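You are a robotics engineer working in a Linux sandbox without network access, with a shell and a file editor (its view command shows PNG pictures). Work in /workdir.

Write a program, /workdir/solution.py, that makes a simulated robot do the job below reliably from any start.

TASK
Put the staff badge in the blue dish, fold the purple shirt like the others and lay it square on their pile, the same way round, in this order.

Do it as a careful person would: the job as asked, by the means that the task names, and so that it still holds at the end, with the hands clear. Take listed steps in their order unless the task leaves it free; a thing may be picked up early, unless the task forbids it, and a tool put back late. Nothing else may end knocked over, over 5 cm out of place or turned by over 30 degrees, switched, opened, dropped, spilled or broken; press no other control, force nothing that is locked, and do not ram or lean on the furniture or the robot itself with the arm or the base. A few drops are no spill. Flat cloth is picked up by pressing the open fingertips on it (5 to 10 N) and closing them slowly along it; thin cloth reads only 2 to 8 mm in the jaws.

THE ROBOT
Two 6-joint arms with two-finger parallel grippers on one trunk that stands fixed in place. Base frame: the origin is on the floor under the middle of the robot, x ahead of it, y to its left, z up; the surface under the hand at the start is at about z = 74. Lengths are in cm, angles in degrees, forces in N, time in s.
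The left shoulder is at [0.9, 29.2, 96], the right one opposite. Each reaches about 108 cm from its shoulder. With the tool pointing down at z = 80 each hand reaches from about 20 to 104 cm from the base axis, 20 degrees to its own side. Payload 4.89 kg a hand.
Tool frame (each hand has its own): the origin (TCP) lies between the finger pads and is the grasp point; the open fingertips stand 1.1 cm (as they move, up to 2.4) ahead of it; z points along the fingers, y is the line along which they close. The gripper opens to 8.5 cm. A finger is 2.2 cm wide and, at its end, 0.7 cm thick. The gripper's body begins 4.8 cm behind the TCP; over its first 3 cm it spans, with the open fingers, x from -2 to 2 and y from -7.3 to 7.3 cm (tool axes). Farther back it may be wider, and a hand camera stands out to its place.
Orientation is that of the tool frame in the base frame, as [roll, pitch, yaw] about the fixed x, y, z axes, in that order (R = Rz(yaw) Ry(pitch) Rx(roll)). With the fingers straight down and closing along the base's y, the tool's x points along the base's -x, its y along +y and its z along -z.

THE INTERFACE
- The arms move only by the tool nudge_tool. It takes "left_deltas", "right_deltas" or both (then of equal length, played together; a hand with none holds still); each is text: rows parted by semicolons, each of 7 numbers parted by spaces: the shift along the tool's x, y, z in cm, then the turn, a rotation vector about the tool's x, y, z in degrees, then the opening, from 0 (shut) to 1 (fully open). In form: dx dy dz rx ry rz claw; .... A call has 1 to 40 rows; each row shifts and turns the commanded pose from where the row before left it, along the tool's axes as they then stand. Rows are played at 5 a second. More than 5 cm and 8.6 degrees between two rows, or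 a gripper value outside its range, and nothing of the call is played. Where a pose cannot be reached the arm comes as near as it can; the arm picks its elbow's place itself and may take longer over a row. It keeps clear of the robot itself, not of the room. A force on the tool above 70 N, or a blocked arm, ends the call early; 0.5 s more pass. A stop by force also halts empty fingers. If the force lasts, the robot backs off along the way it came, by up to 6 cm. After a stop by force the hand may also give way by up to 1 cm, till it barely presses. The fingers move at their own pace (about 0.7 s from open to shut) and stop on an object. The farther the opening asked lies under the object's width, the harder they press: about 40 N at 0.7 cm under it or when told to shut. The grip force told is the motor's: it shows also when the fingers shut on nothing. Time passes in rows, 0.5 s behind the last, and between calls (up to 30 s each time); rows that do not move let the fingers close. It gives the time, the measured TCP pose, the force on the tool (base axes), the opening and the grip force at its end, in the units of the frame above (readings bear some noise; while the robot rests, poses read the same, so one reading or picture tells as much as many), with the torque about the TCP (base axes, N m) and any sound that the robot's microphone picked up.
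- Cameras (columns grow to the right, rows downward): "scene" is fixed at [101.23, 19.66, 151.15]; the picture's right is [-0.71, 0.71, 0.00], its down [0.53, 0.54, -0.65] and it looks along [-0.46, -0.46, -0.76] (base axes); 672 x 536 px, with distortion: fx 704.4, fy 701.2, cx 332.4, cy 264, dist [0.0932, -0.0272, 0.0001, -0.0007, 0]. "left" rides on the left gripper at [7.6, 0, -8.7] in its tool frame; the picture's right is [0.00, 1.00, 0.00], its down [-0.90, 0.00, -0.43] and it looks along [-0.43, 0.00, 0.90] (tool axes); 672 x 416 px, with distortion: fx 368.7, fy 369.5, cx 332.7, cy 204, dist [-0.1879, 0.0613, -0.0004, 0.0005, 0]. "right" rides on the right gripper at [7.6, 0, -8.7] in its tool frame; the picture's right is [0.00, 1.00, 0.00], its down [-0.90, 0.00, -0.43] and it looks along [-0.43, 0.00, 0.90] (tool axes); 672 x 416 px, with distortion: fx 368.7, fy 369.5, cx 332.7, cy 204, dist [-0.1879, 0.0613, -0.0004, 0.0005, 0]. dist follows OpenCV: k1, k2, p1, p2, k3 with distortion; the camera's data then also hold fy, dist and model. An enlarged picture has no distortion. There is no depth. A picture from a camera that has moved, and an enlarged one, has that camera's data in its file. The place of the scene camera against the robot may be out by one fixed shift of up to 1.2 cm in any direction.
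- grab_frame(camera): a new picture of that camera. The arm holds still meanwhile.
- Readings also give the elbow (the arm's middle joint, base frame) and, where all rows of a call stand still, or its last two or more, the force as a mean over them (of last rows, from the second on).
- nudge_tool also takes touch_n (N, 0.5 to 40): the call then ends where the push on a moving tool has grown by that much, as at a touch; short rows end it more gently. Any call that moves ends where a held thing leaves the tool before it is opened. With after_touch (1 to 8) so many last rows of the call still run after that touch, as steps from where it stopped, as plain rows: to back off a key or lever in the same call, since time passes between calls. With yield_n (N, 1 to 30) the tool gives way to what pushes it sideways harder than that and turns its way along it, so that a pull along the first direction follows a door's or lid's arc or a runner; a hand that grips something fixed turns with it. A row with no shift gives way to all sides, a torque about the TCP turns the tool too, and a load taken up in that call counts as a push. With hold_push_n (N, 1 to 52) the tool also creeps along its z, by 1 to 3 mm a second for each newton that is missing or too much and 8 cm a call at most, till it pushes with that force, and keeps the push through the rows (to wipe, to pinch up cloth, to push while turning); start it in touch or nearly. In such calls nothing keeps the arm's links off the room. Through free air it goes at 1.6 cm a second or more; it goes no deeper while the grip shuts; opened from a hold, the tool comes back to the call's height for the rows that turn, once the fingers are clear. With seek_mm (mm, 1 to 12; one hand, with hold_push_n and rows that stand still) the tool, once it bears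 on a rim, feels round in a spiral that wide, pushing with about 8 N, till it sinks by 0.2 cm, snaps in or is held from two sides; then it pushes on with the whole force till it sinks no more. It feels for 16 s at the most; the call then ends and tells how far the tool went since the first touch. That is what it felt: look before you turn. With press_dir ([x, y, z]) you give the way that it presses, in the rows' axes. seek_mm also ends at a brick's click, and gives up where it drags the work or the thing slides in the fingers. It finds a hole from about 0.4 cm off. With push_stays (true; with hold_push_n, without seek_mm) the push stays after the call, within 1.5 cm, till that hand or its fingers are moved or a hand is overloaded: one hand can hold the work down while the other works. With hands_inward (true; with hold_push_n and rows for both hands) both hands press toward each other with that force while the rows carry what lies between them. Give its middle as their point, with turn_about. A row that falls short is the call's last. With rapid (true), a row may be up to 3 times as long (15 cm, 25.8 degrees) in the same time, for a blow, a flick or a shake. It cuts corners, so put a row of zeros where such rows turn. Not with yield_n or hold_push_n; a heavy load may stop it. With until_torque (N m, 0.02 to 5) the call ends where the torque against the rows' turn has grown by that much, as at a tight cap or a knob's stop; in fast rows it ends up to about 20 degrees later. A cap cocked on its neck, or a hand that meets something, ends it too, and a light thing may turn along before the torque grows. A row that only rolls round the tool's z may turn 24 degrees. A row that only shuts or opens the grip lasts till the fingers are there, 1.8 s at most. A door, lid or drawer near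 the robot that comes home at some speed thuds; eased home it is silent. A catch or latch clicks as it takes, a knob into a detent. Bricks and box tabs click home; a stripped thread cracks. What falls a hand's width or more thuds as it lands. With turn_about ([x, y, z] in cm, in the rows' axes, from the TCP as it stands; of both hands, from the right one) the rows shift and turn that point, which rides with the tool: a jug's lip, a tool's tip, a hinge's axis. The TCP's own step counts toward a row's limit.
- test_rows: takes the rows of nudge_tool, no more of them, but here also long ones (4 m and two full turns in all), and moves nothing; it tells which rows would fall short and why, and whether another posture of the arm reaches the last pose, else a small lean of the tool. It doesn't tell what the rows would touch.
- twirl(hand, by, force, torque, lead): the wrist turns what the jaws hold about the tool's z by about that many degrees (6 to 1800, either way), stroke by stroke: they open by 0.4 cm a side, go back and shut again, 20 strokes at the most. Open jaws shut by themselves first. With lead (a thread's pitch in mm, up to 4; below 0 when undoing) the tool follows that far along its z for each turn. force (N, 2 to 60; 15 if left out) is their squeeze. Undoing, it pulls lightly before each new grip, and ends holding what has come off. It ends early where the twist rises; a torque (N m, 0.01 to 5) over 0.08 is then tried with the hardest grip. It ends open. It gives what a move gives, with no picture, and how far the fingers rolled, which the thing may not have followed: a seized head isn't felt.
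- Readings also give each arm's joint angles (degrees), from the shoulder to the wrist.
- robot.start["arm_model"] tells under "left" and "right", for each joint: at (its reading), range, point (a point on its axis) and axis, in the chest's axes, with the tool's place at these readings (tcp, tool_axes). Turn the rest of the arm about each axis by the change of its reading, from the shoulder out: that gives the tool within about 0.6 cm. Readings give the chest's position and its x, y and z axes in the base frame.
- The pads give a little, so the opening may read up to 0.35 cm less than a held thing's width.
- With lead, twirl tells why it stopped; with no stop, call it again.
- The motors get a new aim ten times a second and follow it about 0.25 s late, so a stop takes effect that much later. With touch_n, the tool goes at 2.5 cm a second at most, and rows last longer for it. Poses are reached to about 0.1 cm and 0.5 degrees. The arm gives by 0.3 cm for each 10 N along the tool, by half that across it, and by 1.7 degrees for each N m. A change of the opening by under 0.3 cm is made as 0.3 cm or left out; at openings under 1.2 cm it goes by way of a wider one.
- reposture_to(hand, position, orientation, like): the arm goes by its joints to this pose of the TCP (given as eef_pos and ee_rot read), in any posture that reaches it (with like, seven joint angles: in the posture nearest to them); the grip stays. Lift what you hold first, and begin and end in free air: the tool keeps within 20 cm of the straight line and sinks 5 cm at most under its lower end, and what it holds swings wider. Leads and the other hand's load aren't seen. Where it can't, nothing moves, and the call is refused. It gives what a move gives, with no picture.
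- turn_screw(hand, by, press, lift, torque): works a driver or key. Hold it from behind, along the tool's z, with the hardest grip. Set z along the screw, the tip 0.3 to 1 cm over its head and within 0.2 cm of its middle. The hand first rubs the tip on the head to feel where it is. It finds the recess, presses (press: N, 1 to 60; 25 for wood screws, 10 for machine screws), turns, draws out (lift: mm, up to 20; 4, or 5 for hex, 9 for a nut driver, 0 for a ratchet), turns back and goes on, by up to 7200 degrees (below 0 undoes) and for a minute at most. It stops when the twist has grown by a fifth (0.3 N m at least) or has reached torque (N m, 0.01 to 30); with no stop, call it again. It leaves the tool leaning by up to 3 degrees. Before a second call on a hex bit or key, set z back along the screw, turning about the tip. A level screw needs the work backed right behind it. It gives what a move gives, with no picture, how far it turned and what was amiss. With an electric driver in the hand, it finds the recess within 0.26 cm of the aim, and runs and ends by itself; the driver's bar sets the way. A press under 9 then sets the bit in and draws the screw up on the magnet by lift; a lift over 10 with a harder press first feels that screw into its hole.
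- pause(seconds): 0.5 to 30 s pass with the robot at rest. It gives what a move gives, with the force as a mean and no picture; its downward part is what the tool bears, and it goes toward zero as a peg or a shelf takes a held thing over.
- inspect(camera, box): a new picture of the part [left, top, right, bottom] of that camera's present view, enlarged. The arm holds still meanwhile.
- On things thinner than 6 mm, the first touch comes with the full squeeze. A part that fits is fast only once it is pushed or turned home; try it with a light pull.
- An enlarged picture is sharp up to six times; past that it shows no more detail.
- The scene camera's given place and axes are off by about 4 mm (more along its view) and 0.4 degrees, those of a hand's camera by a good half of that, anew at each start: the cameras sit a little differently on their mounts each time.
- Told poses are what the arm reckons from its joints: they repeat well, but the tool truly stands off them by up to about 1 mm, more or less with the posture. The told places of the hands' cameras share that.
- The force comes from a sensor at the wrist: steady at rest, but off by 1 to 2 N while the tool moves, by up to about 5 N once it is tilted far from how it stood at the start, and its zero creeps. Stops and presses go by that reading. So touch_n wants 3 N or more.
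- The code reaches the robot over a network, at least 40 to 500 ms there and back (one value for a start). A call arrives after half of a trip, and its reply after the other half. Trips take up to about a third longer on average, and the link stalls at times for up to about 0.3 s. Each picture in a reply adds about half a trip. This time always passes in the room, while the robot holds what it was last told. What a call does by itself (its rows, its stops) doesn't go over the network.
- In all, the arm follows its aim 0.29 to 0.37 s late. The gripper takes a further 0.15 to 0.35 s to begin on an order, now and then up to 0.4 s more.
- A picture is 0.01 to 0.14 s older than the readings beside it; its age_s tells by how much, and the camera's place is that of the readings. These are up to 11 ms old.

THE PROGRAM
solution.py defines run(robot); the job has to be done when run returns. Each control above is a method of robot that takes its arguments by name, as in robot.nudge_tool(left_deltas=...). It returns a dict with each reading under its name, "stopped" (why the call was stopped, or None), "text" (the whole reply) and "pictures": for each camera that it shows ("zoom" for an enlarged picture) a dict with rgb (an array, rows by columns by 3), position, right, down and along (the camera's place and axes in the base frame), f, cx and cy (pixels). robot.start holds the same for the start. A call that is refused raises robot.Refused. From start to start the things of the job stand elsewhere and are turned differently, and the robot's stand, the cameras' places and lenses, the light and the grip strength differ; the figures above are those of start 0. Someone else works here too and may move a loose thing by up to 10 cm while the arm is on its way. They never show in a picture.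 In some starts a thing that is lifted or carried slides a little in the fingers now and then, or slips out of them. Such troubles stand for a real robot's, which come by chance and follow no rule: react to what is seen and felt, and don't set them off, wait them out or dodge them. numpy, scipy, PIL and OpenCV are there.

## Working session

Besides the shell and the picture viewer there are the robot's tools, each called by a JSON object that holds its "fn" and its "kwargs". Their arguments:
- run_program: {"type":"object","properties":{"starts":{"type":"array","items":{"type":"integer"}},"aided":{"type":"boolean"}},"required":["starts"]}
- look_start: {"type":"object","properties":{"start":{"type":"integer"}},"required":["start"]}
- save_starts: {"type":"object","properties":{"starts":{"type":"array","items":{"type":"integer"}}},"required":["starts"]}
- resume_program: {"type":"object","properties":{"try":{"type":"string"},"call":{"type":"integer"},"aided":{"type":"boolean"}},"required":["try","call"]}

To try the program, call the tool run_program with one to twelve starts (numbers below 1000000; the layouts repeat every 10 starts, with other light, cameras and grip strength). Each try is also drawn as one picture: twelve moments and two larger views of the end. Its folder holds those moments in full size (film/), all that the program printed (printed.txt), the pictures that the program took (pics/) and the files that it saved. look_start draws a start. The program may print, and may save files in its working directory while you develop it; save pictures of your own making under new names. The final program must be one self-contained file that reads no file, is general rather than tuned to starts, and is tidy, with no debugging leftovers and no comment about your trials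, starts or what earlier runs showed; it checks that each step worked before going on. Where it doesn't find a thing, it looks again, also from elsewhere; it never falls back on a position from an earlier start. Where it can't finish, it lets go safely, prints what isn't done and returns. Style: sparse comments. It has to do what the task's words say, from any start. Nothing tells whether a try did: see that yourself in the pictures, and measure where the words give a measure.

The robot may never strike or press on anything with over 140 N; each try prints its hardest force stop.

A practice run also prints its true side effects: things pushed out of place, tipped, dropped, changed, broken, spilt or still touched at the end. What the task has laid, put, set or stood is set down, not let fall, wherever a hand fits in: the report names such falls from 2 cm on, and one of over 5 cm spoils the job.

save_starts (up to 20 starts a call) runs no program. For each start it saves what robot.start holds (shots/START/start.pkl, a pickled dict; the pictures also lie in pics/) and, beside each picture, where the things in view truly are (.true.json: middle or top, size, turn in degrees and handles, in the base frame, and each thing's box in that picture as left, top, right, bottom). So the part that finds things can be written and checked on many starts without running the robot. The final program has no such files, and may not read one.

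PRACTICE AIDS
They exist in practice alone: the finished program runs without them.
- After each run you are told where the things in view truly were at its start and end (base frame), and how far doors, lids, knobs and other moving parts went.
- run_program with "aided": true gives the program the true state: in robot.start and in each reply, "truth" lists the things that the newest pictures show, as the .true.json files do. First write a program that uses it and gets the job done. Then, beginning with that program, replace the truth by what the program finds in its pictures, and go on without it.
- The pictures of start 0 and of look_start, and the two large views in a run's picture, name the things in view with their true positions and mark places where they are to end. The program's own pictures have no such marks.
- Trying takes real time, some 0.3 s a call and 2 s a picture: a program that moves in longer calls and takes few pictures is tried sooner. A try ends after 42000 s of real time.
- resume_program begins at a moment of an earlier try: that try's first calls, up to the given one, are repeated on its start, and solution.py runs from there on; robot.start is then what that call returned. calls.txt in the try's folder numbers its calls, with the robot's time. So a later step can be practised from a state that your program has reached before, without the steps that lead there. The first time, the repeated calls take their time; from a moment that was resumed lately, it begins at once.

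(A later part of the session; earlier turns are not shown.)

{"fn": "run_program", "kwargs": {"starts": [0,1,3,4,5,6,7,9], "aided": true}}

```text
start 0: the program ran to its end; ended at 201 s after 91 calls; force stops 0; side effects: none; picture: runs/018_start0/film.png
truly, at the start (base frame, cm): staff badge middle [69.8, -3.2, 74.8], turned -46.0 degrees; dish top [75.6, -47.1, 74.4], turned -110.0 degrees; purple work shirt middle [84.8, -19.8, 77.7], its own corners (two of the hem, then the upper outer ends) [[75.0, -23.8, 74.2], [84.3, -16.5, 74.3], [75.7, -8.5, 74.1], [80.0, -25.5, 74.1]], the middle of its top edge [95.5, -9.6, 74.2], 14% lying open; blue dish middle [75.6, -47.1, 75.2], turned -110.0 degrees; folded purple shirt middle [79.7, 28.9, 76.9], turned -89.0 degrees; folded purple shirt middle [81.5, 28.2, 74.9], turned -91.0 degrees
truly, at the end (base frame, cm): staff badge middle [75.4, -46.9, 75.2], turned -110.0 degrees; dish top [75.6, -47.1, 74.4], turned -110.0 degrees; purple work shirt middle [77.4, 28.6, 79.3], its own corners (two of the hem, then the upper outer ends) [[92.2, 35.3, 78.1], [90.1, 22.0, 78.1], [85.3, 22.1, 78.0], [82.8, 29.5, 78.0]], the middle of its top edge [94.7, 30.1, 79.8], 28% lying open; folded purple shirt middle [79.7, 28.9, 76.9], turned -89.0 degrees; folded purple shirt middle [81.5, 28.2, 74.9], turned -91.0 degrees; blue dish middle [75.6, -47.1, 75.2], turned -110.0 degrees
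rasp || l (59.6 4.7 74.5) w0.31 F(2.6 -0.6 0.3) | r (59.1 -36.4 74.4) w0.36 F(0.7 -2.0 -0.3)
#60 t112 r2374 hem hang || l (63.9 5.5 142.0) w0.31 F(2.5 0.2 0.2) | r (63.9 -35.2 142.0) w0.36 F(0.7 -1.9 -1.5)
    true own ((62.1 8.0 142.1) (62.1 -36.7 142.6) (69.1 -34.7 90.4) (62.7 12.9 91.6)) neck (62.7 -13.2 80.4) top 144.4
#62 t121 r2738 hem laid || l (60.6 5.8 75.9) w0.31 F(2.3 0.3 0.2) | r (61.1 -35.2 76.0) w0.36 F(0.5 -1.5 -0.3)
    true own ((58.8 8.3 76.1) (59.3 -36.7 76.7) (67.2 -35.5 74.1) (61.1 11.7 76.4)) neck (58.5 -13.8 64.1) top 78.6
#66 t125 r2898 overhangs (10.1 9.6 9.6 8.6 8.1 7.1 7.1 6.8 0.5) (5.8 7.1) || l (43.9 0.9 91.6) w8.51 F(1.7 0.7 0.3) | r (54.5 -35.2 80.5) w2.97 F(1.0 -1.9 -0.2)
#69 t130 r2922 rim 24.4 24.6 || l (43.9 16.9 91.6) w8.51 F(1.6 1.1 -0.5) | r (67.5 -4.7 106.0) w8.51 F(0.4 0.4 -0.8)
#72 t143 r3181 pressed || l (59.5 5.9 74.5) w0.56 F(3.0 0.1 0.9) | r (82.2 8.6 74.4) w3.92 F(-0.6 0.4 3.5)
#73 t145 r3253 corner || l (59.5 5.9 74.5) w0.56 F(3.1 0.1 1.2) | r (82.2 8.6 74.5) w0.36 F(-1.2 -1.6 4.9)
#74 t151 r3593 folded || l (59.5 -6.5 76.3) w0.39 F(2.7 -0.1 1.0) | r (82.2 -7.9 76.1) w0.31 F(1.1 -1.0 0.3)
#78 t157 r3750 outline 14.0 14.1 24.3 || l (50.0 11.5 89.1) w2.49 F(1.6 0.4 -0.1) | r (66.0 -4.8 106.1) w8.48 F(-0.2 0.4 -0.5)
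#80 t168 r4081 pressed || l (57.9 -3.8 75.0) w0.95 F(1.5 -0.9 1.6) | r (82.0 -2.2 74.9) w5.52 F(-1.1 1.4 3.8)
#81 t170 r4248 crease || l (57.9 -3.7 75.0) w0.95 F(1.9 -0.6 1.6) | r (81.9 -2.4 74.7) w0.81 F(-2.1 -1.8 5.6)
#82 t174 r4496 lifted || l (55.3 -12.1 110.8) w0.92 F(0.7 0.1 0.2) | r (78.6 -16.2 110.6) w0.73 F(0.8 0.4 -0.8)
    true own ((51.0 -14.5 105.6) (53.9 -17.7 77.1) (61.2 -24.8 74.1) (60.3 -9.1 113.2)) neck (53.4 -8.7 99.8) top 114.3
#84 t182 r4869 swung || l (87.5 25.0 128.3) w0.92 F(0.6 -0.5 0.0) | r (64.2 24.3 128.3) w0.67 F(2.3 -0.6 -0.8)
    true own ((91.7 25.8 122.1) (90.7 24.6 93.7) (84.6 22.2 83.0) (82.6 22.5 130.4)) neck (90.8 19.6 119.0) top 131.3
#86 t189 r5292 draped || l (87.1 39.8 79.8) w0.87 F(0.7 -1.7 2.2) | r (63.3 39.1 79.9) w0.67 F(2.0 -1.8 2.8)
    true own ((92.4 35.3 78.1) (90.2 22.0 78.1) (85.3 22.1 78.0) (82.8 29.6 78.0)) neck (93.0 29.8 80.6) top 82.6
    true own ((92.2 35.3 78.1) (90.1 22.0 78.1) (85.3 22.1 78.0) (82.8 29.5 78.0)) neck (94.7 30.1 79.8) top 83.0
    final {'centre': [77.4, 28.6, 79.3], 'top_z': 83.0} pile ((78.9 28.7) 35.3 28.9 2.0 0.9)
#91 t201 r5518 end || l (71.6 28.7 113.6) w8.51 F(0.9 0.7 0.5) | r (57.9 -25.0 104.0) w8.51 F(-0.3 0.8 -0.6)

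start 1: the program ran to its end; ended at 202 s after 91 calls; force stops 0; side effects: none; picture: runs/018_start1/film.png
truly, at the start (base frame, cm): staff badge middle [70.0, 4.0, 74.8], turned -5.0 degrees; dish top [75.1, -51.5, 74.4], turned -85.0 degrees; purple work shirt middle [84.8, -19.8, 77.7], its own corners (two of the hem, then the upper outer ends) [[75.0, -23.8, 74.2], [84.3, -16.5, 74.3], [75.7, -8.5, 74.1], [80.0, -25.5, 74.1]], the middle of its top edge [95.5, -9.6, 74.2], 14% lying open; blue dish middle [75.1, -51.5, 75.2], turned -85.0 degrees; folded purple shirt middle [79.7, 28.9, 76.9], turned -89.0 degrees; folded purple shirt middle [81.5, 28.2, 74.9], turned -91.0 degrees
truly, at the end (base frame, cm): staff badge middle [75.3, -51.6, 75.2], turned -85.0 degrees; dish top [75.1, -51.5, 74.4], turned -85.0 degrees; purple work shirt middle [78.2, 29.2, 79.5], its own corners (two of the hem, then the upper outer ends) [[89.1, 39.7, 78.1], [89.5, 22.1, 78.1], [85.4, 24.0, 78.0], [79.6, 42.3, 80.7]], the middle of its top edge [95.4, 29.0, 79.4], 28% lying open; folded purple shirt middle [79.7, 28.9, 76.9], turned -89.0 degrees; folded purple shirt middle [81.5, 28.2, 74.9], turned -91.0 degrees; blue dish middle [75.1, -51.5, 75.2], turned -85.0 degrees
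.4) w0.29 F(0.3 1.0 -1.5) | r (59.3 -33.2 74.3) w0.44 F(1.2 -3.6 0.1)
#60 t113 r2312 hem hang || l (64.2 5.6 141.9) w0.29 F(0.1 1.0 -2.7) | r (64.2 -34.6 142.0) w0.44 F(0.4 -2.6 -0.5)
    true own ((61.5 7.1 142.7) (61.9 -36.5 142.0) (68.4 -37.2 90.7) (65.0 10.5 90.5)) neck (63.2 -14.8 80.5) top 144.5
#62 t122 r2653 hem laid || l (62.1 5.7 75.9) w0.29 F(-0.1 0.7 -1.4) | r (62.2 -34.9 75.9) w0.44 F(1.0 -3.2 0.4)
    true own ((59.5 7.2 76.8) (60.0 -36.9 76.1) (65.9 -36.1 74.1) (65.3 10.3 75.5)) neck (58.1 -14.6 64.3) top 78.7
#66 t125 r2774 overhangs (10.6 10.6 10.6 9.6 8.6 5.6 2.3 1.1 -5.8) (4.1 4.1) || l (44.2 1.2 91.5) w8.51 F(-0.5 0.7 -2.3) | r (55.6 -34.9 80.5) w3.04 F(1.3 -3.1 0.4)
#69 t131 r2789 rim 24.0 25.6 || l (44.2 17.2 91.5) w8.51 F(-0.7 0.8 -1.7) | r (68.4 -4.5 106.0) w8.51 F(0.2 -1.2 -0.2)
#72 t143 r3067 pressed || l (59.7 4.0 74.4) w0.64 F(0.7 1.0 -0.8) | r (83.4 8.6 74.4) w3.96 F(-0.2 -1.8 5.5)
#73 t145 r3137 corner || l (59.7 4.0 74.4) w0.64 F(0.6 1.5 -0.4) | r (83.5 8.5 74.5) w0.29 F(-0.2 -3.4 6.3)
#74 t150 r3395 folded || l (59.7 -4.1 76.3) w0.64 F(-0.3 1.2 -1.4) | r (83.4 -7.4 76.0) w0.24 F(-0.7 -0.8 1.9)
#78 t156 r3576 outline 13.8 14.9 24.8 || l (50.2 13.9 89.0) w2.53 F(-1.0 1.1 -2.2) | r (67.3 -4.4 106.0) w8.51 F(0.5 -0.2 0.2)
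#80 t169 r4028 pressed || l (58.2 -2.8 75.1) w1.21 F(0.4 -1.1 1.3) | r (82.7 -2.1 75.0) w5.39 F(-0.5 -0.3 5.1)
#81 t170 r4204 crease || l (58.2 -2.8 75.1) w1.21 F(0.9 -0.8 1.3) | r (82.6 -2.4 74.8) w0.79 F(-2.1 -2.1 8.2)
#82 t175 r4475 lifted || l (55.7 -11.7 110.9) w1.17 F(0.6 -0.7 -0.1) | r (79.2 -15.8 110.5) w0.68 F(-1.1 -0.4 0.3)
    true own ((54.0 -14.7 110.8) (52.4 -16.8 75.1) (59.6 -26.2 74.0) (59.8 -8.2 112.7)) neck (50.7 -9.8 97.4) top 115.5
#84 t182 r4869 swung || l (88.0 24.9 127.8) w1.12 F(-1.9 -0.3 -0.3) | r (64.2 24.9 127.8) w0.68 F(1.1 -1.0 0.3)
    true own ((88.9 27.1 125.1) (91.5 24.5 91.8) (85.1 22.7 81.0) (84.3 22.9 130.7)) neck (94.7 21.3 116.0) top 131.3
#86 t189 r5340 draped || l (88.2 39.7 79.4) w1.08 F(-2.6 -1.0 4.0) | r (64.2 39.9 79.6) w0.68 F(3.1 -3.2 4.3)
    true own ((89.8 39.1 78.0) (89.5 22.1 78.1) (85.4 24.0 78.0) (80.2 41.1 80.5)) neck (96.6 28.3 78.9) top 82.8
    true own ((89.1 39.7 78.1) (89.5 22.1 78.1) (85.4 24.0 78.0) (79.6 42.3 80.7)) neck (95.4 29.0 79.4) top 83.6
    final {'centre': [78.2, 29.2, 79.5], 'top_z': 83.6} pile ((79.5 28.9) 36.0 28.7 0.0 0.9)
#91 t202 r5618 end || l (72.3 28.9 113.7) w8.47 F(-0.2 -0.2 -0.2) | r (58.1 -25.0 104.0) w8.51 F(-0.4 -0.7 -0.3)

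start 3: the program ran to its end; ended at 187 s after 81 calls; force stops 0; side effects: none; picture: runs/018_start3/film.png
truly, at the start (base frame, cm): staff badge middle [76.8, -11.8, 74.8], turned -6.0 degrees; dish top [90.5, -54.2, 74.4], turned -88.0 degrees; purple work shirt middle [89.8, -34.8, 77.7], its own corners (two of the hem, then the upper outer ends) [[80.0, -38.8, 74.2], [89.3, -31.5, 74.3], [80.7, -23.5, 74.1], [85.0, -40.5, 74.1]], the middle of its top edge [100.5, -24.6, 74.2], 14% lying open
truly, at the end (base frame, cm): staff badge middle [90.1, -54.2, 75.2], turned -88.0 degrees; dish top [90.5, -54.2, 74.4], turned -88.0 degrees; purple work shirt middle [84.6, 14.2, 79.5], its own corners (two of the hem, then the upper outer ends) [[96.1, 22.6, 79.0], [98.1, 8.5, 78.4], [93.3, 9.3, 78.0], [95.4, 21.9, 79.0]], the middle of its top edge [100.4, 13.9, 78.3], 27% lying open; folded purple shirt middle [84.7, 13.9, 76.9], turned -89.0 degrees; folded purple shirt middle [86.5, 13.3, 74.9], turned -91.0 degrees
0.7 -1.3 0.5) | r (63.9 -45.6 74.4) w0.36 F(-3.3 4.8 4.8)
#50 t99 r2229 hem hang || l (68.9 -6.4 142.0) w0.36 F(-0.2 -1.2 -0.3) | r (68.8 -46.4 142.0) w0.36 F(-1.8 4.8 3.4)
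    true own ((66.6 -4.9 141.9) (67.7 -47.8 141.2) (74.1 -49.4 89.3) (67.6 -0.5 89.4)) neck (66.8 -26.6 78.9) top 144.0
#52 t108 r2584 hem laid || l (65.4 -6.3 75.8) w0.36 F(-1.1 -0.8 1.2) | r (65.1 -46.2 75.8) w0.36 F(-1.5 4.5 4.6)
    true own ((63.1 -4.8 75.7) (64.0 -47.6 75.2) (68.8 -47.6 74.1) (62.1 -2.7 73.6)) neck (63.3 -27.1 62.7) top 78.0
#56 t112 r2704 overhangs (11.3 11.6 10.8 10.3 9.6 8.3 6.6 4.8 2.8) (-4.4 5.3) || l (48.7 -10.8 91.5) w8.47 F(0.1 0.0 1.0) | r (58.5 -46.2 80.4) w2.96 F(-2.3 4.0 4.1)
#59 t117 r2718 rim 24.2 25.5 || l (48.8 5.2 91.5) w8.47 F(0.0 -0.8 1.3) | r (72.3 -16.4 105.9) w8.51 F(-0.3 -0.1 -0.3)
#62 t129 r3000 pressed || l (64.4 -4.4 74.4) w0.68 F(-0.3 -1.4 2.3) | r (88.1 -4.3 74.4) w4.05 F(-1.1 0.6 7.8)
#63 t131 r3068 corner || l (64.4 -4.4 74.4) w0.68 F(-0.2 -1.1 2.2) | r (88.1 -4.3 74.4) w0.55 F(0.0 0.1 7.0)
#64 t136 r3298 folded || l (64.5 -19.8 76.3) w0.68 F(-0.8 -0.8 1.2) | r (88.1 -18.9 76.0) w0.29 F(-1.0 1.7 2.3)
#68 t142 r3418 outline 14.5 13.0 25.3 || l (54.9 -1.9 89.1) w2.49 F(-1.1 -1.5 1.0) | r (71.9 -16.5 106.2) w8.51 F(-0.3 0.3 -0.3)
#70 t154 r3754 pressed || l (62.8 -16.6 75.0) w1.27 F(-2.0 -1.8 -2.3) | r (87.8 -13.4 75.0) w5.40 F(-0.2 2.1 3.6)
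#71 t155 r3873 crease || l (62.8 -16.6 75.0) w1.27 F(-1.8 -1.6 -2.0) | r (87.8 -13.7 74.8) w0.84 F(-2.5 0.1 6.8)
#72 t160 r4293 lifted || l (60.0 -24.1 110.8) w1.23 F(-0.5 -0.6 -2.2) | r (84.5 -28.4 110.6) w0.72 F(-0.4 0.2 -0.1)
    true own ((57.8 -26.2 108.1) (55.4 -30.2 76.9) (65.9 -34.8 74.1) (57.9 -26.5 107.6)) neck (60.0 -20.7 97.5) top 114.7
#74 t167 r4696 swung || l (93.5 10.4 128.3) w1.16 F(-3.0 -1.0 -2.2) | r (69.1 10.3 128.2) w0.68 F(1.0 1.1 -0.3)
    true own ((96.6 10.4 125.2) (99.6 9.4 94.7) (93.2 7.7 81.9) (96.0 10.8 124.2)) neck (99.2 4.0 118.3) top 131.5
#76 t175 r5162 draped || l (93.7 25.2 79.9) w1.16 F(-3.9 -2.1 1.6) | r (68.7 25.1 80.0) w0.68 F(1.7 -2.0 4.3)
    true own ((96.4 22.9 78.5) (98.1 8.5 78.3) (93.3 9.3 78.0) (95.4 21.9 78.1)) neck (100.6 14.1 78.7) top 83.3
    true own ((96.1 22.6 79.0) (98.1 8.5 78.4) (93.3 9.3 78.0) (95.4 21.9 79.0)) neck (100.4 13.9 78.3) top 83.1
    final {'centre': [84.6, 14.2, 79.5], 'top_z': 83.1} pile ((83.9 14.3) 35.2 28.5 0.0 0.9)
#81 t187 r5464 end || l (76.7 14.3 113.6) w8.47 F(0.6 -0.1 -0.2) | r (58.2 -25.0 103.8) w8.47 F(-0.6 0.6 0.3)

start 4: the program ran to its end; ended at 179 s after 105 calls; force stops 0; side effects: none; picture: runs/018_start4/film.png
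truly, at the start (base frame, cm): staff badge middle [66.2, -13.0, 74.8], turned -9.0 degrees; dish top [85.0, -55.2, 74.4], turned -58.0 degrees; purple work shirt middle [84.8, -29.8, 77.7], its own corners (two of the hem, then the upper outer ends) [[75.0, -33.8, 74.2], [84.3, -26.5, 74.3], [75.7, -18.5, 74.1], [80.0, -35.5, 74.1]], the middle of its top edge [95.5, -19.6, 74.2], 14% lying open; folded purple shirt middle [79.7, 18.9, 76.9], turned -89.0 degrees
truly, at the end (base frame, cm): staff badge middle [85.3, -55.3, 75.2], turned -58.0 degrees; dish top [85.0, -55.2, 74.4], turned -58.0 degrees; purple work shirt middle [84.3, -22.6, 74.6], its own corners (two of the hem, then the upper outer ends) [[58.9, -0.7, 67.8], [58.6, -45.6, 67.6], [87.1, -37.5, 74.5], [89.8, -3.3, 78.9]], the middle of its top edge [87.2, -22.4, 74.6], 58% lying open; folded purple shirt middle [79.7, 18.9, 76.9], turned -89.0 degrees; folded purple shirt middle [81.5, 18.2, 74.9], turned -91.0 degrees
.7 0.7 0.0) | r (80.3 -47.5 87.7) w8.53 F(-1.7 0.5 -1.0)
lane -23.166588079378627
#34 t60 r179 lobes ((79.2 -21.0)) (78.4 -19.9) || l (71.3 19.1 117.6) w8.53 F(-0.6 -0.3 -0.5) | r (74.5 -22.0 113.7) w8.53 F(-0.3 0.0 0.0)
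#44 t78 r765 tips (((63.9 -14.1 100.1) 6.5 -104.4) ((75.9 -8.9 106.1) 5.2 -88.9)) || l (53.1 15.3 118.7) w8.53 F(0.8 0.7 -0.1) | r (66.4 -6.9 169.9) w0.36 F(-3.3 5.6 -5.2)
    true own ((64.5 -14.6 99.9) (73.9 -3.4 121.6) (66.1 -6.2 166.7) (75.4 -5.3 108.8)) neck (61.2 -1.4 141.1) top 172.5
#47 t82 r878 catch (74.9 -8.9 106.0) (-3.0 0.8) (76.3 -9.6 109.7) || l (75.6 1.0 114.5) w8.53 F(1.3 0.1 -1.2) | r (66.3 -6.9 169.9) w0.36 F(-2.9 5.2 -4.2)
#51 t91 r1273 span 63.6 || l (71.9 12.0 133.9) w0.25 F(0.2 -2.3 -0.7) | r (71.8 -53.3 134.1) w0.40 F(-3.0 5.8 -2.8)
    true own ((73.2 -1.1 86.3) (72.2 -45.1 86.3) (70.3 -52.1 131.4) (68.6 11.9 134.6)) neck (68.9 -22.0 125.6) top 138.1
#53 t94 r1406 hem down || l (52.2 11.1 117.4) w0.25 F(0.0 -1.1 -0.2) | r (52.1 -52.4 117.3) w0.36 F(-3.0 3.8 -2.5)
    SHORT #56 right (43.2 -38.5 92.3) (44.4 -38.7 92.3)
#58 t106 r1752 hem {left:(-3.7 6.1), right:(-43.2 6.8)} || l (43.8 -7.5 91.5) w8.53 F(-0.6 0.6 -0.3) | r (45.1 -39.0 91.6) w8.53 F(-2.2 2.1 -1.8)
    true own ((58.9 -1.2 68.0) (58.6 -45.4 67.6) (87.6 -37.7 74.5) (90.5 -3.2 79.8)) neck (87.6 -22.4 74.6) top 80.0
#68 t122 r1969 hem {left:(-3.7 6.1), right:(-43.7 6.6)} || l (43.9 -7.5 91.5) w8.53 F(-1.1 0.6 -0.8) | r (44.6 -39.0 91.4) w8.53 F(-2.5 2.0 -1.9)
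    true own ((59.2 -1.4 67.9) (57.9 -45.8 68.8) (87.6 -37.7 74.5) (90.5 -3.2 79.8)) neck (87.6 -22.4 74.6) top 80.0
#78 t137 r2230 hem {left:(-3.9 6.8), right:(-44.2 5.6)} || l (43.9 -7.4 91.5) w8.53 F(-1.4 0.6 1.4) | r (44.6 -39.2 91.3) w8.53 F(-2.6 1.8 -2.4)
    true own ((59.3 -2.1 67.5) (58.3 -46.6 69.4) (87.6 -37.7 74.5) (90.4 -3.2 79.6)) neck (87.6 -22.4 74.6) top 79.8
#88 t152 r2506 hem {left:(-2.9 5.8), right:(-43.9 6.8)} || l (43.9 -7.5 91.5) w8.50 F(0.3 0.8 -0.1) | r (44.6 -39.1 91.3) w8.53 F(-2.5 2.1 -2.3)
    true own ((59.0 -1.2 67.9) (58.6 -45.9 68.1) (87.5 -37.7 74.5) (90.3 -3.2 79.5)) neck (87.6 -22.4 74.6) top 79.6
#98 t167 r2783 hem {left:(-3.7 7.3), right:(-44.7 5.6)} || l (43.8 -7.4 91.5) w8.53 F(-1.4 0.3 0.2) | r (44.6 -39.0 91.4) w8.53 F(-2.7 2.1 -2.4)
    true own ((59.2 -2.2 66.4) (58.3 -47.1 69.1) (87.5 -37.7 74.5) (90.0 -3.2 79.2)) neck (87.5 -22.5 74.6) top 79.3
#105 t179 r3000 failed || l (66.2 -3.6 83.4) w2.99 F(0.0 0.2 -0.6) | r (44.6 -38.9 91.4) w8.53 F(-2.3 1.8 -1.7)

start 5: the program ran to its end; ended at 215 s after 91 calls; force stops 0; side effects: none; picture: runs/018_start5/film.png
truly, at the start (base frame, cm): staff badge middle [69.8, -4.0, 74.8], turned -6.0 degrees; dish top [84.7, -45.4, 74.4], turned -66.0 degrees; purple work shirt middle [84.8, -19.8, 77.7], its own corners (two of the hem, then the upper outer ends) [[75.0, -23.8, 74.2], [84.3, -16.5, 74.3], [75.7, -8.5, 74.1], [80.0, -25.5, 74.1]], the middle of its top edge [95.5, -9.6, 74.2], 14% lying open; folded purple shirt middle [79.7, 28.9, 76.9], turned -89.0 degrees; folded purple shirt middle [81.5, 28.2, 74.9], turned -91.0 degrees; blue dish middle [84.7, -45.4, 75.2], turned -66.0 degrees
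truly, at the end (base frame, cm): staff badge middle [84.7, -45.4, 75.2], turned -66.0 degrees; dish top [84.7, -45.4, 74.4], turned -66.0 degrees; purple work shirt middle [78.4, 28.5, 79.2], its own corners (two of the hem, then the upper outer ends) [[91.1, 38.7, 78.1], [91.6, 20.6, 78.7], [88.7, 23.5, 78.0], [84.4, 41.1, 78.0]], the middle of its top edge [96.5, 32.4, 78.1], 30% lying open; folded purple shirt middle [79.7, 28.9, 76.9], turned -88.0 degrees; folded purple shirt middle [81.5, 28.3, 74.9], turned -91.0 degrees
59.7 5.7 74.5) w0.36 F(-1.3 1.3 7.8) | r (59.2 -34.8 74.4) w0.40 F(-6.7 1.9 0.2)
#60 t121 r2360 hem hang || l (64.0 6.4 142.0) w0.36 F(-1.4 0.7 5.0) | r (64.1 -33.9 141.9) w0.40 F(-6.5 1.2 -0.8)
    true own ((61.7 9.0 142.3) (62.4 -35.5 142.6) (69.2 -35.7 89.8) (61.1 13.3 91.5)) neck (62.2 -11.6 80.3) top 144.3
#62 t130 r2716 hem laid || l (61.2 6.0 75.8) w0.36 F(-0.9 0.9 5.5) | r (61.7 -34.0 75.9) w0.40 F(-5.8 0.6 0.2)
    true own ((58.9 8.7 76.3) (60.1 -35.6 76.6) (61.8 -35.4 74.1) (60.1 12.6 77.7)) neck (58.1 -12.0 64.2) top 79.8
#66 t134 r2863 overhangs (11.3 10.3 10.1 8.8 8.6 7.6 6.8 3.8 1.8) (8.2 5.8) || l (44.0 1.8 91.5) w8.52 F(-0.8 0.3 4.2) | r (55.0 -34.0 80.4) w3.00 F(-6.2 1.1 0.0)
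#69 t140 r2879 rim 24.8 24.8 || l (44.0 17.8 91.6) w8.52 F(-0.8 0.5 4.8) | r (67.7 -3.9 106.1) w8.52 F(-0.5 -0.1 -0.2)
#72 t154 r3124 pressed || l (59.7 8.1 74.4) w0.60 F(-2.1 2.1 7.8) | r (82.5 9.7 74.4) w4.20 F(-2.3 -1.0 3.4)
#73 t156 r3202 corner || l (59.7 8.1 74.4) w0.60 F(-1.8 2.0 7.7) | r (82.5 9.6 74.5) w0.52 F(-0.4 -0.7 4.3)
#74 t162 r3488 folded || l (59.7 -6.7 76.3) w0.56 F(-2.2 1.9 7.9) | r (82.6 -6.9 76.2) w0.40 F(-2.9 1.0 2.4)
#78 t168 r3658 outline 14.2 14.5 25.1 || l (50.1 11.4 89.0) w2.48 F(-2.2 1.7 7.3) | r (66.3 -3.8 106.1) w8.48 F(0.0 -0.2 -0.6)
#80 t180 r4016 pressed || l (58.1 -2.7 75.1) w0.96 F(-3.0 1.8 2.9) | r (82.8 -1.1 75.0) w5.40 F(-1.6 1.6 3.9)
#81 t182 r4175 crease || l (58.1 -2.6 75.1) w0.92 F(-3.0 1.5 3.1) | r (82.8 -1.4 74.8) w0.81 F(-0.5 0.4 3.5)
#82 t186 r4436 lifted || l (55.5 -11.0 110.8) w0.92 F(-1.6 0.7 -0.2) | r (79.3 -15.3 110.6) w0.72 F(-1.7 0.5 0.2)
    true own ((52.2 -12.8 107.5) (51.9 -15.0 76.4) (59.3 -20.6 73.0) (60.5 -8.0 113.5)) neck (51.4 -7.3 100.0) top 114.7
#84 t194 r4818 swung || l (88.2 24.9 127.8) w0.88 F(-3.0 1.4 1.6) | r (64.1 23.5 127.7) w0.72 F(-0.7 0.2 0.9)
    true own ((92.2 25.2 124.4) (92.1 24.1 93.0) (88.0 21.8 83.7) (82.8 23.6 130.6)) neck (96.3 20.9 119.8) top 130.6
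#86 t202 r5232 draped || l (87.4 40.5 79.4) w0.88 F(-3.0 1.4 6.1) | r (63.3 39.0 79.5) w0.72 F(-0.6 -2.4 4.7)
    true own ((91.4 38.8 78.0) (91.5 20.5 78.7) (88.6 23.4 78.0) (84.4 41.1 78.0)) neck (96.0 32.2 79.1) top 83.1
    true own ((91.1 38.7 78.1) (91.6 20.6 78.7) (88.7 23.5 78.0) (84.4 41.1 78.0)) neck (96.5 32.4 78.1) top 83.0
    final {'centre': [78.4, 28.5, 79.2], 'top_z': 83.0} pile ((79.0 28.8) 35.5 29.1 3.0 0.9)
#91 t214 r5513 end || l (71.9 28.6 113.6) w8.52 F(-0.5 0.5 -0.1) | r (58.0 -25.0 103.8) w8.52 F(-0.6 0.3 -0.2)

start 6: the program ran to its end; ended at 167 s after 81 calls; force stops 2, the hardest at 100 N; side effects: none; picture: runs/018_start6/film.png
truly, at the start (base frame, cm): staff badge middle [75.8, -9.6, 74.8], turned -33.0 degrees; dish top [77.6, -58.3, 74.4], turned -86.0 degrees; purple work shirt middle [84.8, -29.8, 77.7], its own corners (two of the hem, then the upper outer ends) [[75.0, -33.8, 74.2], [84.3, -26.5, 74.3], [75.7, -18.5, 74.1], [80.0, -35.5, 74.1]], the middle of its top edge [95.5, -19.6, 74.2], 14% lying open; folded purple shirt middle [79.7, 18.9, 76.9], turned -89.0 degrees; folded purple shirt middle [81.5, 18.2, 74.9], turned -91.0 degrees
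truly, at the end (base frame, cm): staff badge middle [77.7, -58.2, 75.2], turned -86.0 degrees; dish top [77.6, -58.3, 74.4], turned -86.0 degrees; purple work shirt middle [77.7, 10.7, 80.2], its own corners (two of the hem, then the upper outer ends) [[108.0, 10.0, 75.4], [104.1, 9.9, 74.2], [68.2, 14.3, 78.7], [61.5, 16.7, 78.2]], the middle of its top edge [72.3, 8.1, 81.7], 18% lying open; folded purple shirt middle [79.7, 18.9, 76.9], turned -89.0 degrees; folded purple shirt middle [81.5, 18.2, 74.9], turned -91.0 degrees
8.2 91.3)
#57 t98 r2074 overhangs (3.8 4.3 5.1 5.1 4.6 5.1 5.8 2.0 -12.0) (-4.9 5.3) || l (45.1 -7.9 90.6) w8.50 F(-2.4 0.3 -2.0) | r (54.3 -38.3 76.4) w3.04 F(-0.8 0.7 -4.5)
#60 t103 r2087 rim 25.6 35.3 || l (45.1 8.1 90.6) w8.50 F(-2.6 0.2 -2.2) | r (67.7 -14.0 106.2) w8.50 F(0.0 -0.4 0.1)
#63 t115 r2378 pressed || l (60.2 -5.0 74.5) w0.28 F(-3.1 -0.7 -3.2) | r (93.6 0.6 75.0) w3.95 F(-1.6 -0.8 7.2)
#64 t116 r2487 corner || l (60.2 -5.0 74.5) w0.28 F(-2.8 -0.6 -3.2) | r (93.7 0.5 75.1) w0.24 F(-1.0 -2.7 9.1)
#65 t122 r2786 folded || l (60.2 -14.6 76.2) w0.28 F(-3.3 -0.8 -3.0) | r (93.6 -18.8 75.5) w0.21 F(0.1 -0.2 0.4)
#69 t128 r2929 outline 14.8 0.0 43.3 || l (50.6 3.4 89.0) w2.48 F(-3.3 -0.5 -2.7) | r (77.4 -13.9 106.1) w8.50 F(0.5 0.1 -0.2)
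#71 t138 r3121 pressed || l (58.6 -13.8 75.0) w0.45 F(-0.5 -1.6 -1.6) | r (101.6 -10.7 75.3) w5.39 F(-3.2 1.8 5.7)
#72 t140 r3211 crease || l (58.5 -13.8 75.0) w0.45 F(-0.5 -1.5 -1.7) | r (101.9 -11.0 75.4) w0.80 F(-2.9 -1.8 9.5)
    SHORT #73 right (97.5 -28.5 113.0) (97.8 -28.8 112.1)
#73 t145 r3449 lifted || l (56.2 -19.6 111.2) w0.45 F(1.1 -1.5 -0.6) | r (98.6 -27.4 110.3) w0.77 F(-1.4 0.2 -1.2)
    true own ((53.3 -20.4 108.3) (54.2 -17.8 76.2) (82.1 -30.0 76.4) (89.0 -28.7 97.5)) neck (85.8 -28.8 97.8) top 115.0
    WARN #75 left row 37/38 m -3.4 (105.7 16.2 129.3) (-3.4 71.7 0.0 150.2 40.9 -136.4) spare -3.1 right 44.4
    SHORT #75 left (105.7 16.2 129.3) (101.8 17.1 129.7)
    SHORT #75 right (64.4 13.1 131.0) (63.8 6.7 131.0)
#75 t153 r4001 swung || l (103.4 15.3 129.0) w0.45 F(-2.7 -1.7 -3.5) | r (63.8 8.1 129.0) w0.73 F(0.2 -0.1 -0.8)
    true own ((107.4 16.3 128.2) (106.5 13.2 93.4) (67.5 14.0 83.0) (64.0 11.7 117.3)) neck (71.5 10.8 114.5) top 132.7
    WARN #77 left row 12/32 m -2.8 (106.0 2.1 108.4) (5.2 82.9 0.0 148.4 44.7 -132.2) spare -2.5 right 34.4
    SHORT #77 left (106.2 31.6 81.7) (105.8 11.1 112.2)
    SHORT #77 right (64.4 29.3 82.8) (64.4 7.2 113.1)
#77 t156 r4236 draped || l (107.3 9.4 111.6) w0.45 F(-3.2 -1.3 -3.0) | r (64.4 8.5 111.0) w0.73 F(0.6 -0.1 -0.4)
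    true own ((111.3 10.4 110.8) (108.7 10.9 75.7) (68.2 14.2 78.8) (65.0 12.4 99.0)) neck (72.6 11.1 96.5) top 114.5
    true own ((108.0 10.0 75.4) (104.1 9.9 74.2) (68.2 14.3 78.7) (61.5 16.7 78.2)) neck (72.3 8.1 81.7) top 87.5
    final {'centre': [77.7, 10.7, 80.2], 'top_z': 87.5} pile ((79.3 19.2) 35.0 28.3 0.0 0.9)
#82 t167 r4393 end || l (72.1 19.2 113.6) w8.50 F(0.5 0.3 0.3) | r (58.1 -25.0 103.8) w8.50 F(-0.1 0.5 -0.3)

start 7: the program ran to its end; ended at 219 s after 81 calls; force stops 0; side effects: none; picture: runs/018_start7/film.png
truly, at the start (base frame, cm): staff badge middle [72.7, -4.9, 74.8], turned -2.0 degrees; dish top [90.7, -51.1, 74.4], turned -86.0 degrees; purple work shirt middle [89.8, -24.8, 77.7], its own corners (two of the hem, then the upper outer ends) [[80.0, -28.8, 74.2], [89.3, -21.5, 74.3], [80.7, -13.5, 74.1], [85.0, -30.5, 74.1]], the middle of its top edge [100.5, -14.6, 74.2], 14% lying open
truly, at the end (base frame, cm): staff badge middle [90.6, -51.3, 75.2], turned -86.0 degrees; dish top [90.7, -51.1, 74.4], turned -86.0 degrees; purple work shirt middle [78.6, 21.8, 79.4], its own corners (two of the hem, then the upper outer ends) [[73.5, 12.5, 80.7], [67.7, 24.2, 78.1], [89.9, 19.8, 78.0], [91.2, 36.3, 78.0]], the middle of its top edge [99.9, 25.8, 78.1], 30% lying open; folded purple shirt middle [84.7, 23.9, 76.9], turned -89.0 degrees; folded purple shirt middle [86.5, 23.2, 74.9], turned -91.0 degrees
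3) w0.30 F(2.2 -1.4 -1.6) | r (64.0 -40.5 74.5) w0.42 F(-0.6 -1.3 0.5)
#50 t118 r2249 hem hang || l (68.7 -0.2 142.0) w0.30 F(1.5 -2.2 -1.7) | r (68.8 -39.8 142.0) w0.42 F(-0.7 -0.9 -0.4)
    true own ((66.4 2.1 141.9) (66.8 -41.3 142.7) (73.8 -41.2 89.0) (66.7 6.4 90.8)) neck (68.3 -17.3 79.7) top 144.3
#52 t128 r2610 hem laid || l (65.9 -0.2 76.0) w0.30 F(2.0 -1.9 -0.5) | r (66.1 -39.7 75.9) w0.42 F(-0.4 -1.8 -0.2)
    true own ((63.7 2.0 76.0) (64.2 -41.3 76.8) (64.6 -40.2 72.2) (64.5 5.8 75.7)) neck (63.4 -17.7 63.3) top 78.6
#56 t133 r2793 overhangs (11.8 10.3 10.1 9.6 8.8 7.6 6.3 5.8 1.1) (0.6 6.3) || l (48.8 -4.4 91.5) w8.51 F(2.2 -2.2 0.2) | r (59.5 -39.7 80.5) w3.00 F(-0.8 -0.8 0.4)
#59 t140 r2810 rim 24.5 24.3 || l (48.8 11.7 91.5) w8.51 F(1.4 -2.6 0.4) | r (72.6 -9.9 106.0) w8.51 F(-0.4 0.0 0.8)
#62 t154 r3103 pressed || l (64.5 0.6 74.5) w0.49 F(2.2 -2.2 0.2) | r (87.0 3.6 74.4) w3.95 F(-1.1 -0.3 4.0)
#63 t156 r3189 corner || l (64.5 0.6 74.5) w0.49 F(2.6 -1.7 0.6) | r (87.0 3.5 74.4) w0.23 F(-0.3 -0.5 5.1)
#64 t162 r3452 folded || l (64.5 -11.5 76.3) w0.49 F(1.7 -2.5 -0.7) | r (86.9 -13.2 76.1) w0.19 F(1.0 -0.9 0.8)
#68 t169 r3678 outline 14.5 14.9 24.5 || l (55.0 6.5 89.0) w2.47 F(2.1 -2.5 -2.1) | r (70.8 -10.0 106.1) w8.51 F(0.2 0.0 0.5)
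#70 t182 r4012 pressed || l (62.8 -8.4 75.1) w0.72 F(0.7 1.2 -2.8) | r (87.1 -7.0 75.0) w5.62 F(-1.8 0.7 5.0)
#71 t184 r4176 crease || l (62.8 -8.4 75.1) w0.72 F(0.7 1.0 -2.6) | r (87.2 -7.2 74.9) w0.76 F(-2.4 -2.1 8.1)
#72 t188 r4451 lifted || l (60.3 -16.8 110.9) w0.65 F(-0.1 1.5 -2.5) | r (83.7 -21.1 110.5) w0.68 F(0.4 -0.4 -0.5)
    true own ((57.2 -20.0 107.2) (57.4 -22.5 75.7) (63.7 -19.8 68.8) (60.2 -22.1 109.2)) neck (61.5 -14.7 97.1) top 113.5
#74 t197 r4836 swung || l (92.9 19.4 128.2) w0.49 F(0.5 -0.6 -3.6) | r (69.2 18.0 128.5) w0.65 F(0.6 -1.0 -0.8)
    true own ((75.6 22.0 103.6) (70.4 27.0 85.0) (89.6 19.1 81.4) (93.7 22.3 123.4)) neck (98.6 13.8 116.9) top 130.8
#76 t205 r5227 draped || l (91.8 34.9 79.8) w0.49 F(0.7 0.3 -2.8) | r (68.6 33.6 79.9) w0.68 F(0.6 -1.7 2.8)
    true own ((73.3 12.7 80.6) (67.7 24.2 78.0) (89.8 19.8 78.0) (92.1 34.1 78.0)) neck (100.3 23.5 78.1) top 83.0
    true own ((73.5 12.5 80.7) (67.7 24.2 78.1) (89.9 19.8 78.0) (91.2 36.3 78.0)) neck (99.9 25.8 78.1) top 83.1
    final {'centre': [78.6, 21.8, 79.4], 'top_z': 83.1} pile ((84.0 23.5) 35.5 28.9 2.9 0.9)
#81 t218 r5563 end || l (76.8 23.5 113.5) w8.28 F(0.7 -0.3 0.3) | r (58.0 -24.9 104.1) w8.47 F(-0.1 0.3 0.3)

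start 9: the program ran to its end; ended at 203 s after 81 calls; force stops 0; side effects: none; picture: runs/018_start9/film.png
truly, at the start (base frame, cm): staff badge middle [71.5, -3.0, 74.8], turned 7.0 degrees; dish top [85.1, -52.9, 74.4], turned -81.0 degrees; purple work shirt middle [84.8, -29.8, 77.7], its own corners (two of the hem, then the upper outer ends) [[75.0, -33.8, 74.2], [84.3, -26.5, 74.3], [75.7, -18.5, 74.1], [80.0, -35.5, 74.1]], the middle of its top edge [95.5, -19.6, 74.2], 14% lying open; folded purple shirt middle [79.7, 18.9, 76.9], turned -89.0 degrees; folded purple shirt middle [81.5, 18.2, 74.9], turned -91.0 degrees
truly, at the end (base frame, cm): staff badge middle [85.2, -53.3, 75.2], turned -81.0 degrees; dish top [85.1, -52.9, 74.4], turned -81.0 degrees; purple work shirt middle [78.3, 18.1, 79.1], its own corners (two of the hem, then the upper outer ends) [[91.9, 25.4, 78.3], [88.6, 12.6, 78.5], [86.8, 13.9, 78.0], [83.6, 13.5, 79.4]], the middle of its top edge [97.2, 19.7, 78.1], 30% lying open; folded purple shirt middle [79.7, 18.9, 76.9], turned -89.0 degrees; folded purple shirt middle [81.5, 18.2, 74.9], turned -91.0 degrees
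74.5) w0.35 F(2.1 -3.4 0.3) | r (58.7 -44.1 74.5) w0.35 F(1.3 2.4 1.0)
#50 t109 r2148 hem hang || l (64.0 -2.1 142.0) w0.35 F(1.2 -2.9 -0.7) | r (64.1 -44.0 142.0) w0.35 F(0.8 0.8 0.4)
    true own ((62.4 0.6 142.7) (62.8 -45.8 142.5) (68.8 -46.0 90.3) (64.3 3.3 91.0)) neck (62.4 -21.4 80.3) top 144.2
#52 t118 r2534 hem laid || l (61.4 -2.1 75.9) w0.35 F(0.8 -2.3 0.9) | r (61.6 -44.0 75.9) w0.35 F(1.7 0.0 1.6)
    true own ((59.9 0.6 76.7) (60.3 -45.7 76.6) (61.1 -44.4 74.1) (57.9 1.9 75.0)) neck (58.9 -21.9 63.4) top 78.4
#56 t122 r2703 overhangs (10.8 10.1 10.6 9.6 9.3 8.6 7.3 6.3 3.1) (-2.0 6.6) || l (43.9 -7.4 91.6) w8.53 F(1.0 -2.0 -0.9) | r (55.0 -43.9 80.5) w3.05 F(1.2 0.6 1.2)
#59 t128 r2719 rim 25.4 25.1 || l (43.9 8.7 91.6) w8.53 F(1.1 -2.0 -0.9) | r (67.5 -13.1 106.2) w8.47 F(-0.2 -0.1 -0.2)
#62 t142 r3044 pressed || l (59.5 -2.1 74.5) w0.47 F(1.8 -3.1 1.8) | r (82.7 0.2 74.3) w4.05 F(-1.8 0.0 6.3)
#63 t144 r3121 corner || l (59.5 -2.1 74.5) w0.47 F(2.0 -2.9 1.8) | r (82.8 0.1 74.4) w0.35 F(-0.8 -1.4 7.5)
#64 t150 r3395 folded || l (59.5 -15.5 76.4) w0.45 F(1.4 -2.6 0.9) | r (82.7 -16.5 75.9) w0.35 F(-0.1 -2.3 1.5)
#68 t156 r3585 outline 14.0 14.9 25.3 || l (50.0 2.6 89.1) w2.45 F(1.5 -3.1 -0.1) | r (66.5 -13.0 106.1) w8.53 F(-0.4 0.2 0.2)
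#70 t168 r3906 pressed || l (57.9 -11.4 75.0) w0.85 F(0.7 -1.3 3.0) | r (83.0 -10.6 75.0) w5.47 F(-0.9 2.6 5.9)
#71 t171 r4101 crease || l (57.9 -11.4 75.0) w0.85 F(1.2 -0.9 3.0) | r (83.0 -10.9 74.9) w0.85 F(-2.0 -0.8 9.5)
#72 t175 r4398 lifted || l (55.5 -20.0 111.0) w0.85 F(0.0 0.0 0.4) | r (79.5 -24.4 110.5) w0.72 F(-0.5 -1.9 -0.3)
    true own ((51.7 -22.8 106.8) (55.6 -25.5 76.2) (59.4 -24.7 73.8) (55.8 -23.4 104.9)) neck (54.2 -16.6 98.2) top 114.1
#74 t183 r4755 swung || l (88.6 15.7 128.7) w0.75 F(-0.8 -1.0 0.6) | r (64.2 15.8 128.7) w0.68 F(0.2 -2.3 0.0)
    true own ((92.5 16.2 123.2) (89.8 16.6 93.2) (86.5 13.3 83.2) (83.5 17.0 110.5)) neck (95.2 9.5 119.4) top 130.9
#76 t191 r5171 draped || l (88.8 29.7 80.3) w0.72 F(0.2 -2.1 2.0) | r (64.1 29.4 80.3) w0.68 F(1.2 -2.3 1.3)
    true own ((91.9 25.5 78.1) (88.6 12.7 78.5) (86.8 13.9 78.0) (83.6 13.5 79.4)) neck (97.0 19.6 78.8) top 83.0
    true own ((91.9 25.4 78.3) (88.6 12.6 78.5) (86.8 13.9 78.0) (83.6 13.5 79.4)) neck (97.2 19.7 78.1) top 82.5
    final {'centre': [78.3, 18.1, 79.1], 'top_z': 82.5} pile ((79.2 18.8) 35.5 28.5 0.0 0.9)
#81 t203 r5475 end || l (72.1 18.9 113.8) w8.53 F(-0.1 0.1 -0.6) | r (58.0 -24.9 104.0) w8.47 F(-0.2 0.3 -0.1)
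```

```bash
cd /workdir; ls; ls dev; ls tries 2>/dev/null | tail -30; wc -l dev/*.py
```

```text
dev
pics
runs
shots
solution.py
start0
tmp
base.py
cam.py
chk.py
chk4.py
chk5.py
core.py
dbg.py
e1.py
e2.py
e3.py
e4.py
fake.py
hook.py
job.py
job_v015.py
job_v017.py
kin.py
mk.py
mont.py
ov.py
s1.py
t1.py
t2.py
t3.py
tb.py
th.py
up.py
vis.py
x1.py
x2.py
   148 dev/base.py
    30 dev/cam.py
     8 dev/chk.py
    10 dev/chk4.py
    37 dev/chk5.py
   178 dev/core.py
    18 dev/dbg.py
    23 dev/e1.py
    16 dev/e2.py
    77 dev/e3.py
   199 dev/e4.py
    28 dev/fake.py
    86 dev/hook.py
   513 dev/job.py
   442 dev/job_v015.py
   503 dev/job_v017.py
    43 dev/kin.py
     6 dev/mk.py
    17 dev/mont.py
    10 dev/ov.py
     7 dev/s1.py
    25 dev/t1.py
    31 dev/t2.py
    10 dev/t3.py
    10 dev/tb.py
    14 dev/th.py
    14 dev/up.py
   249 dev/vis.py
    14 dev/x1.py
     8 dev/x2.py
  2774 total
```

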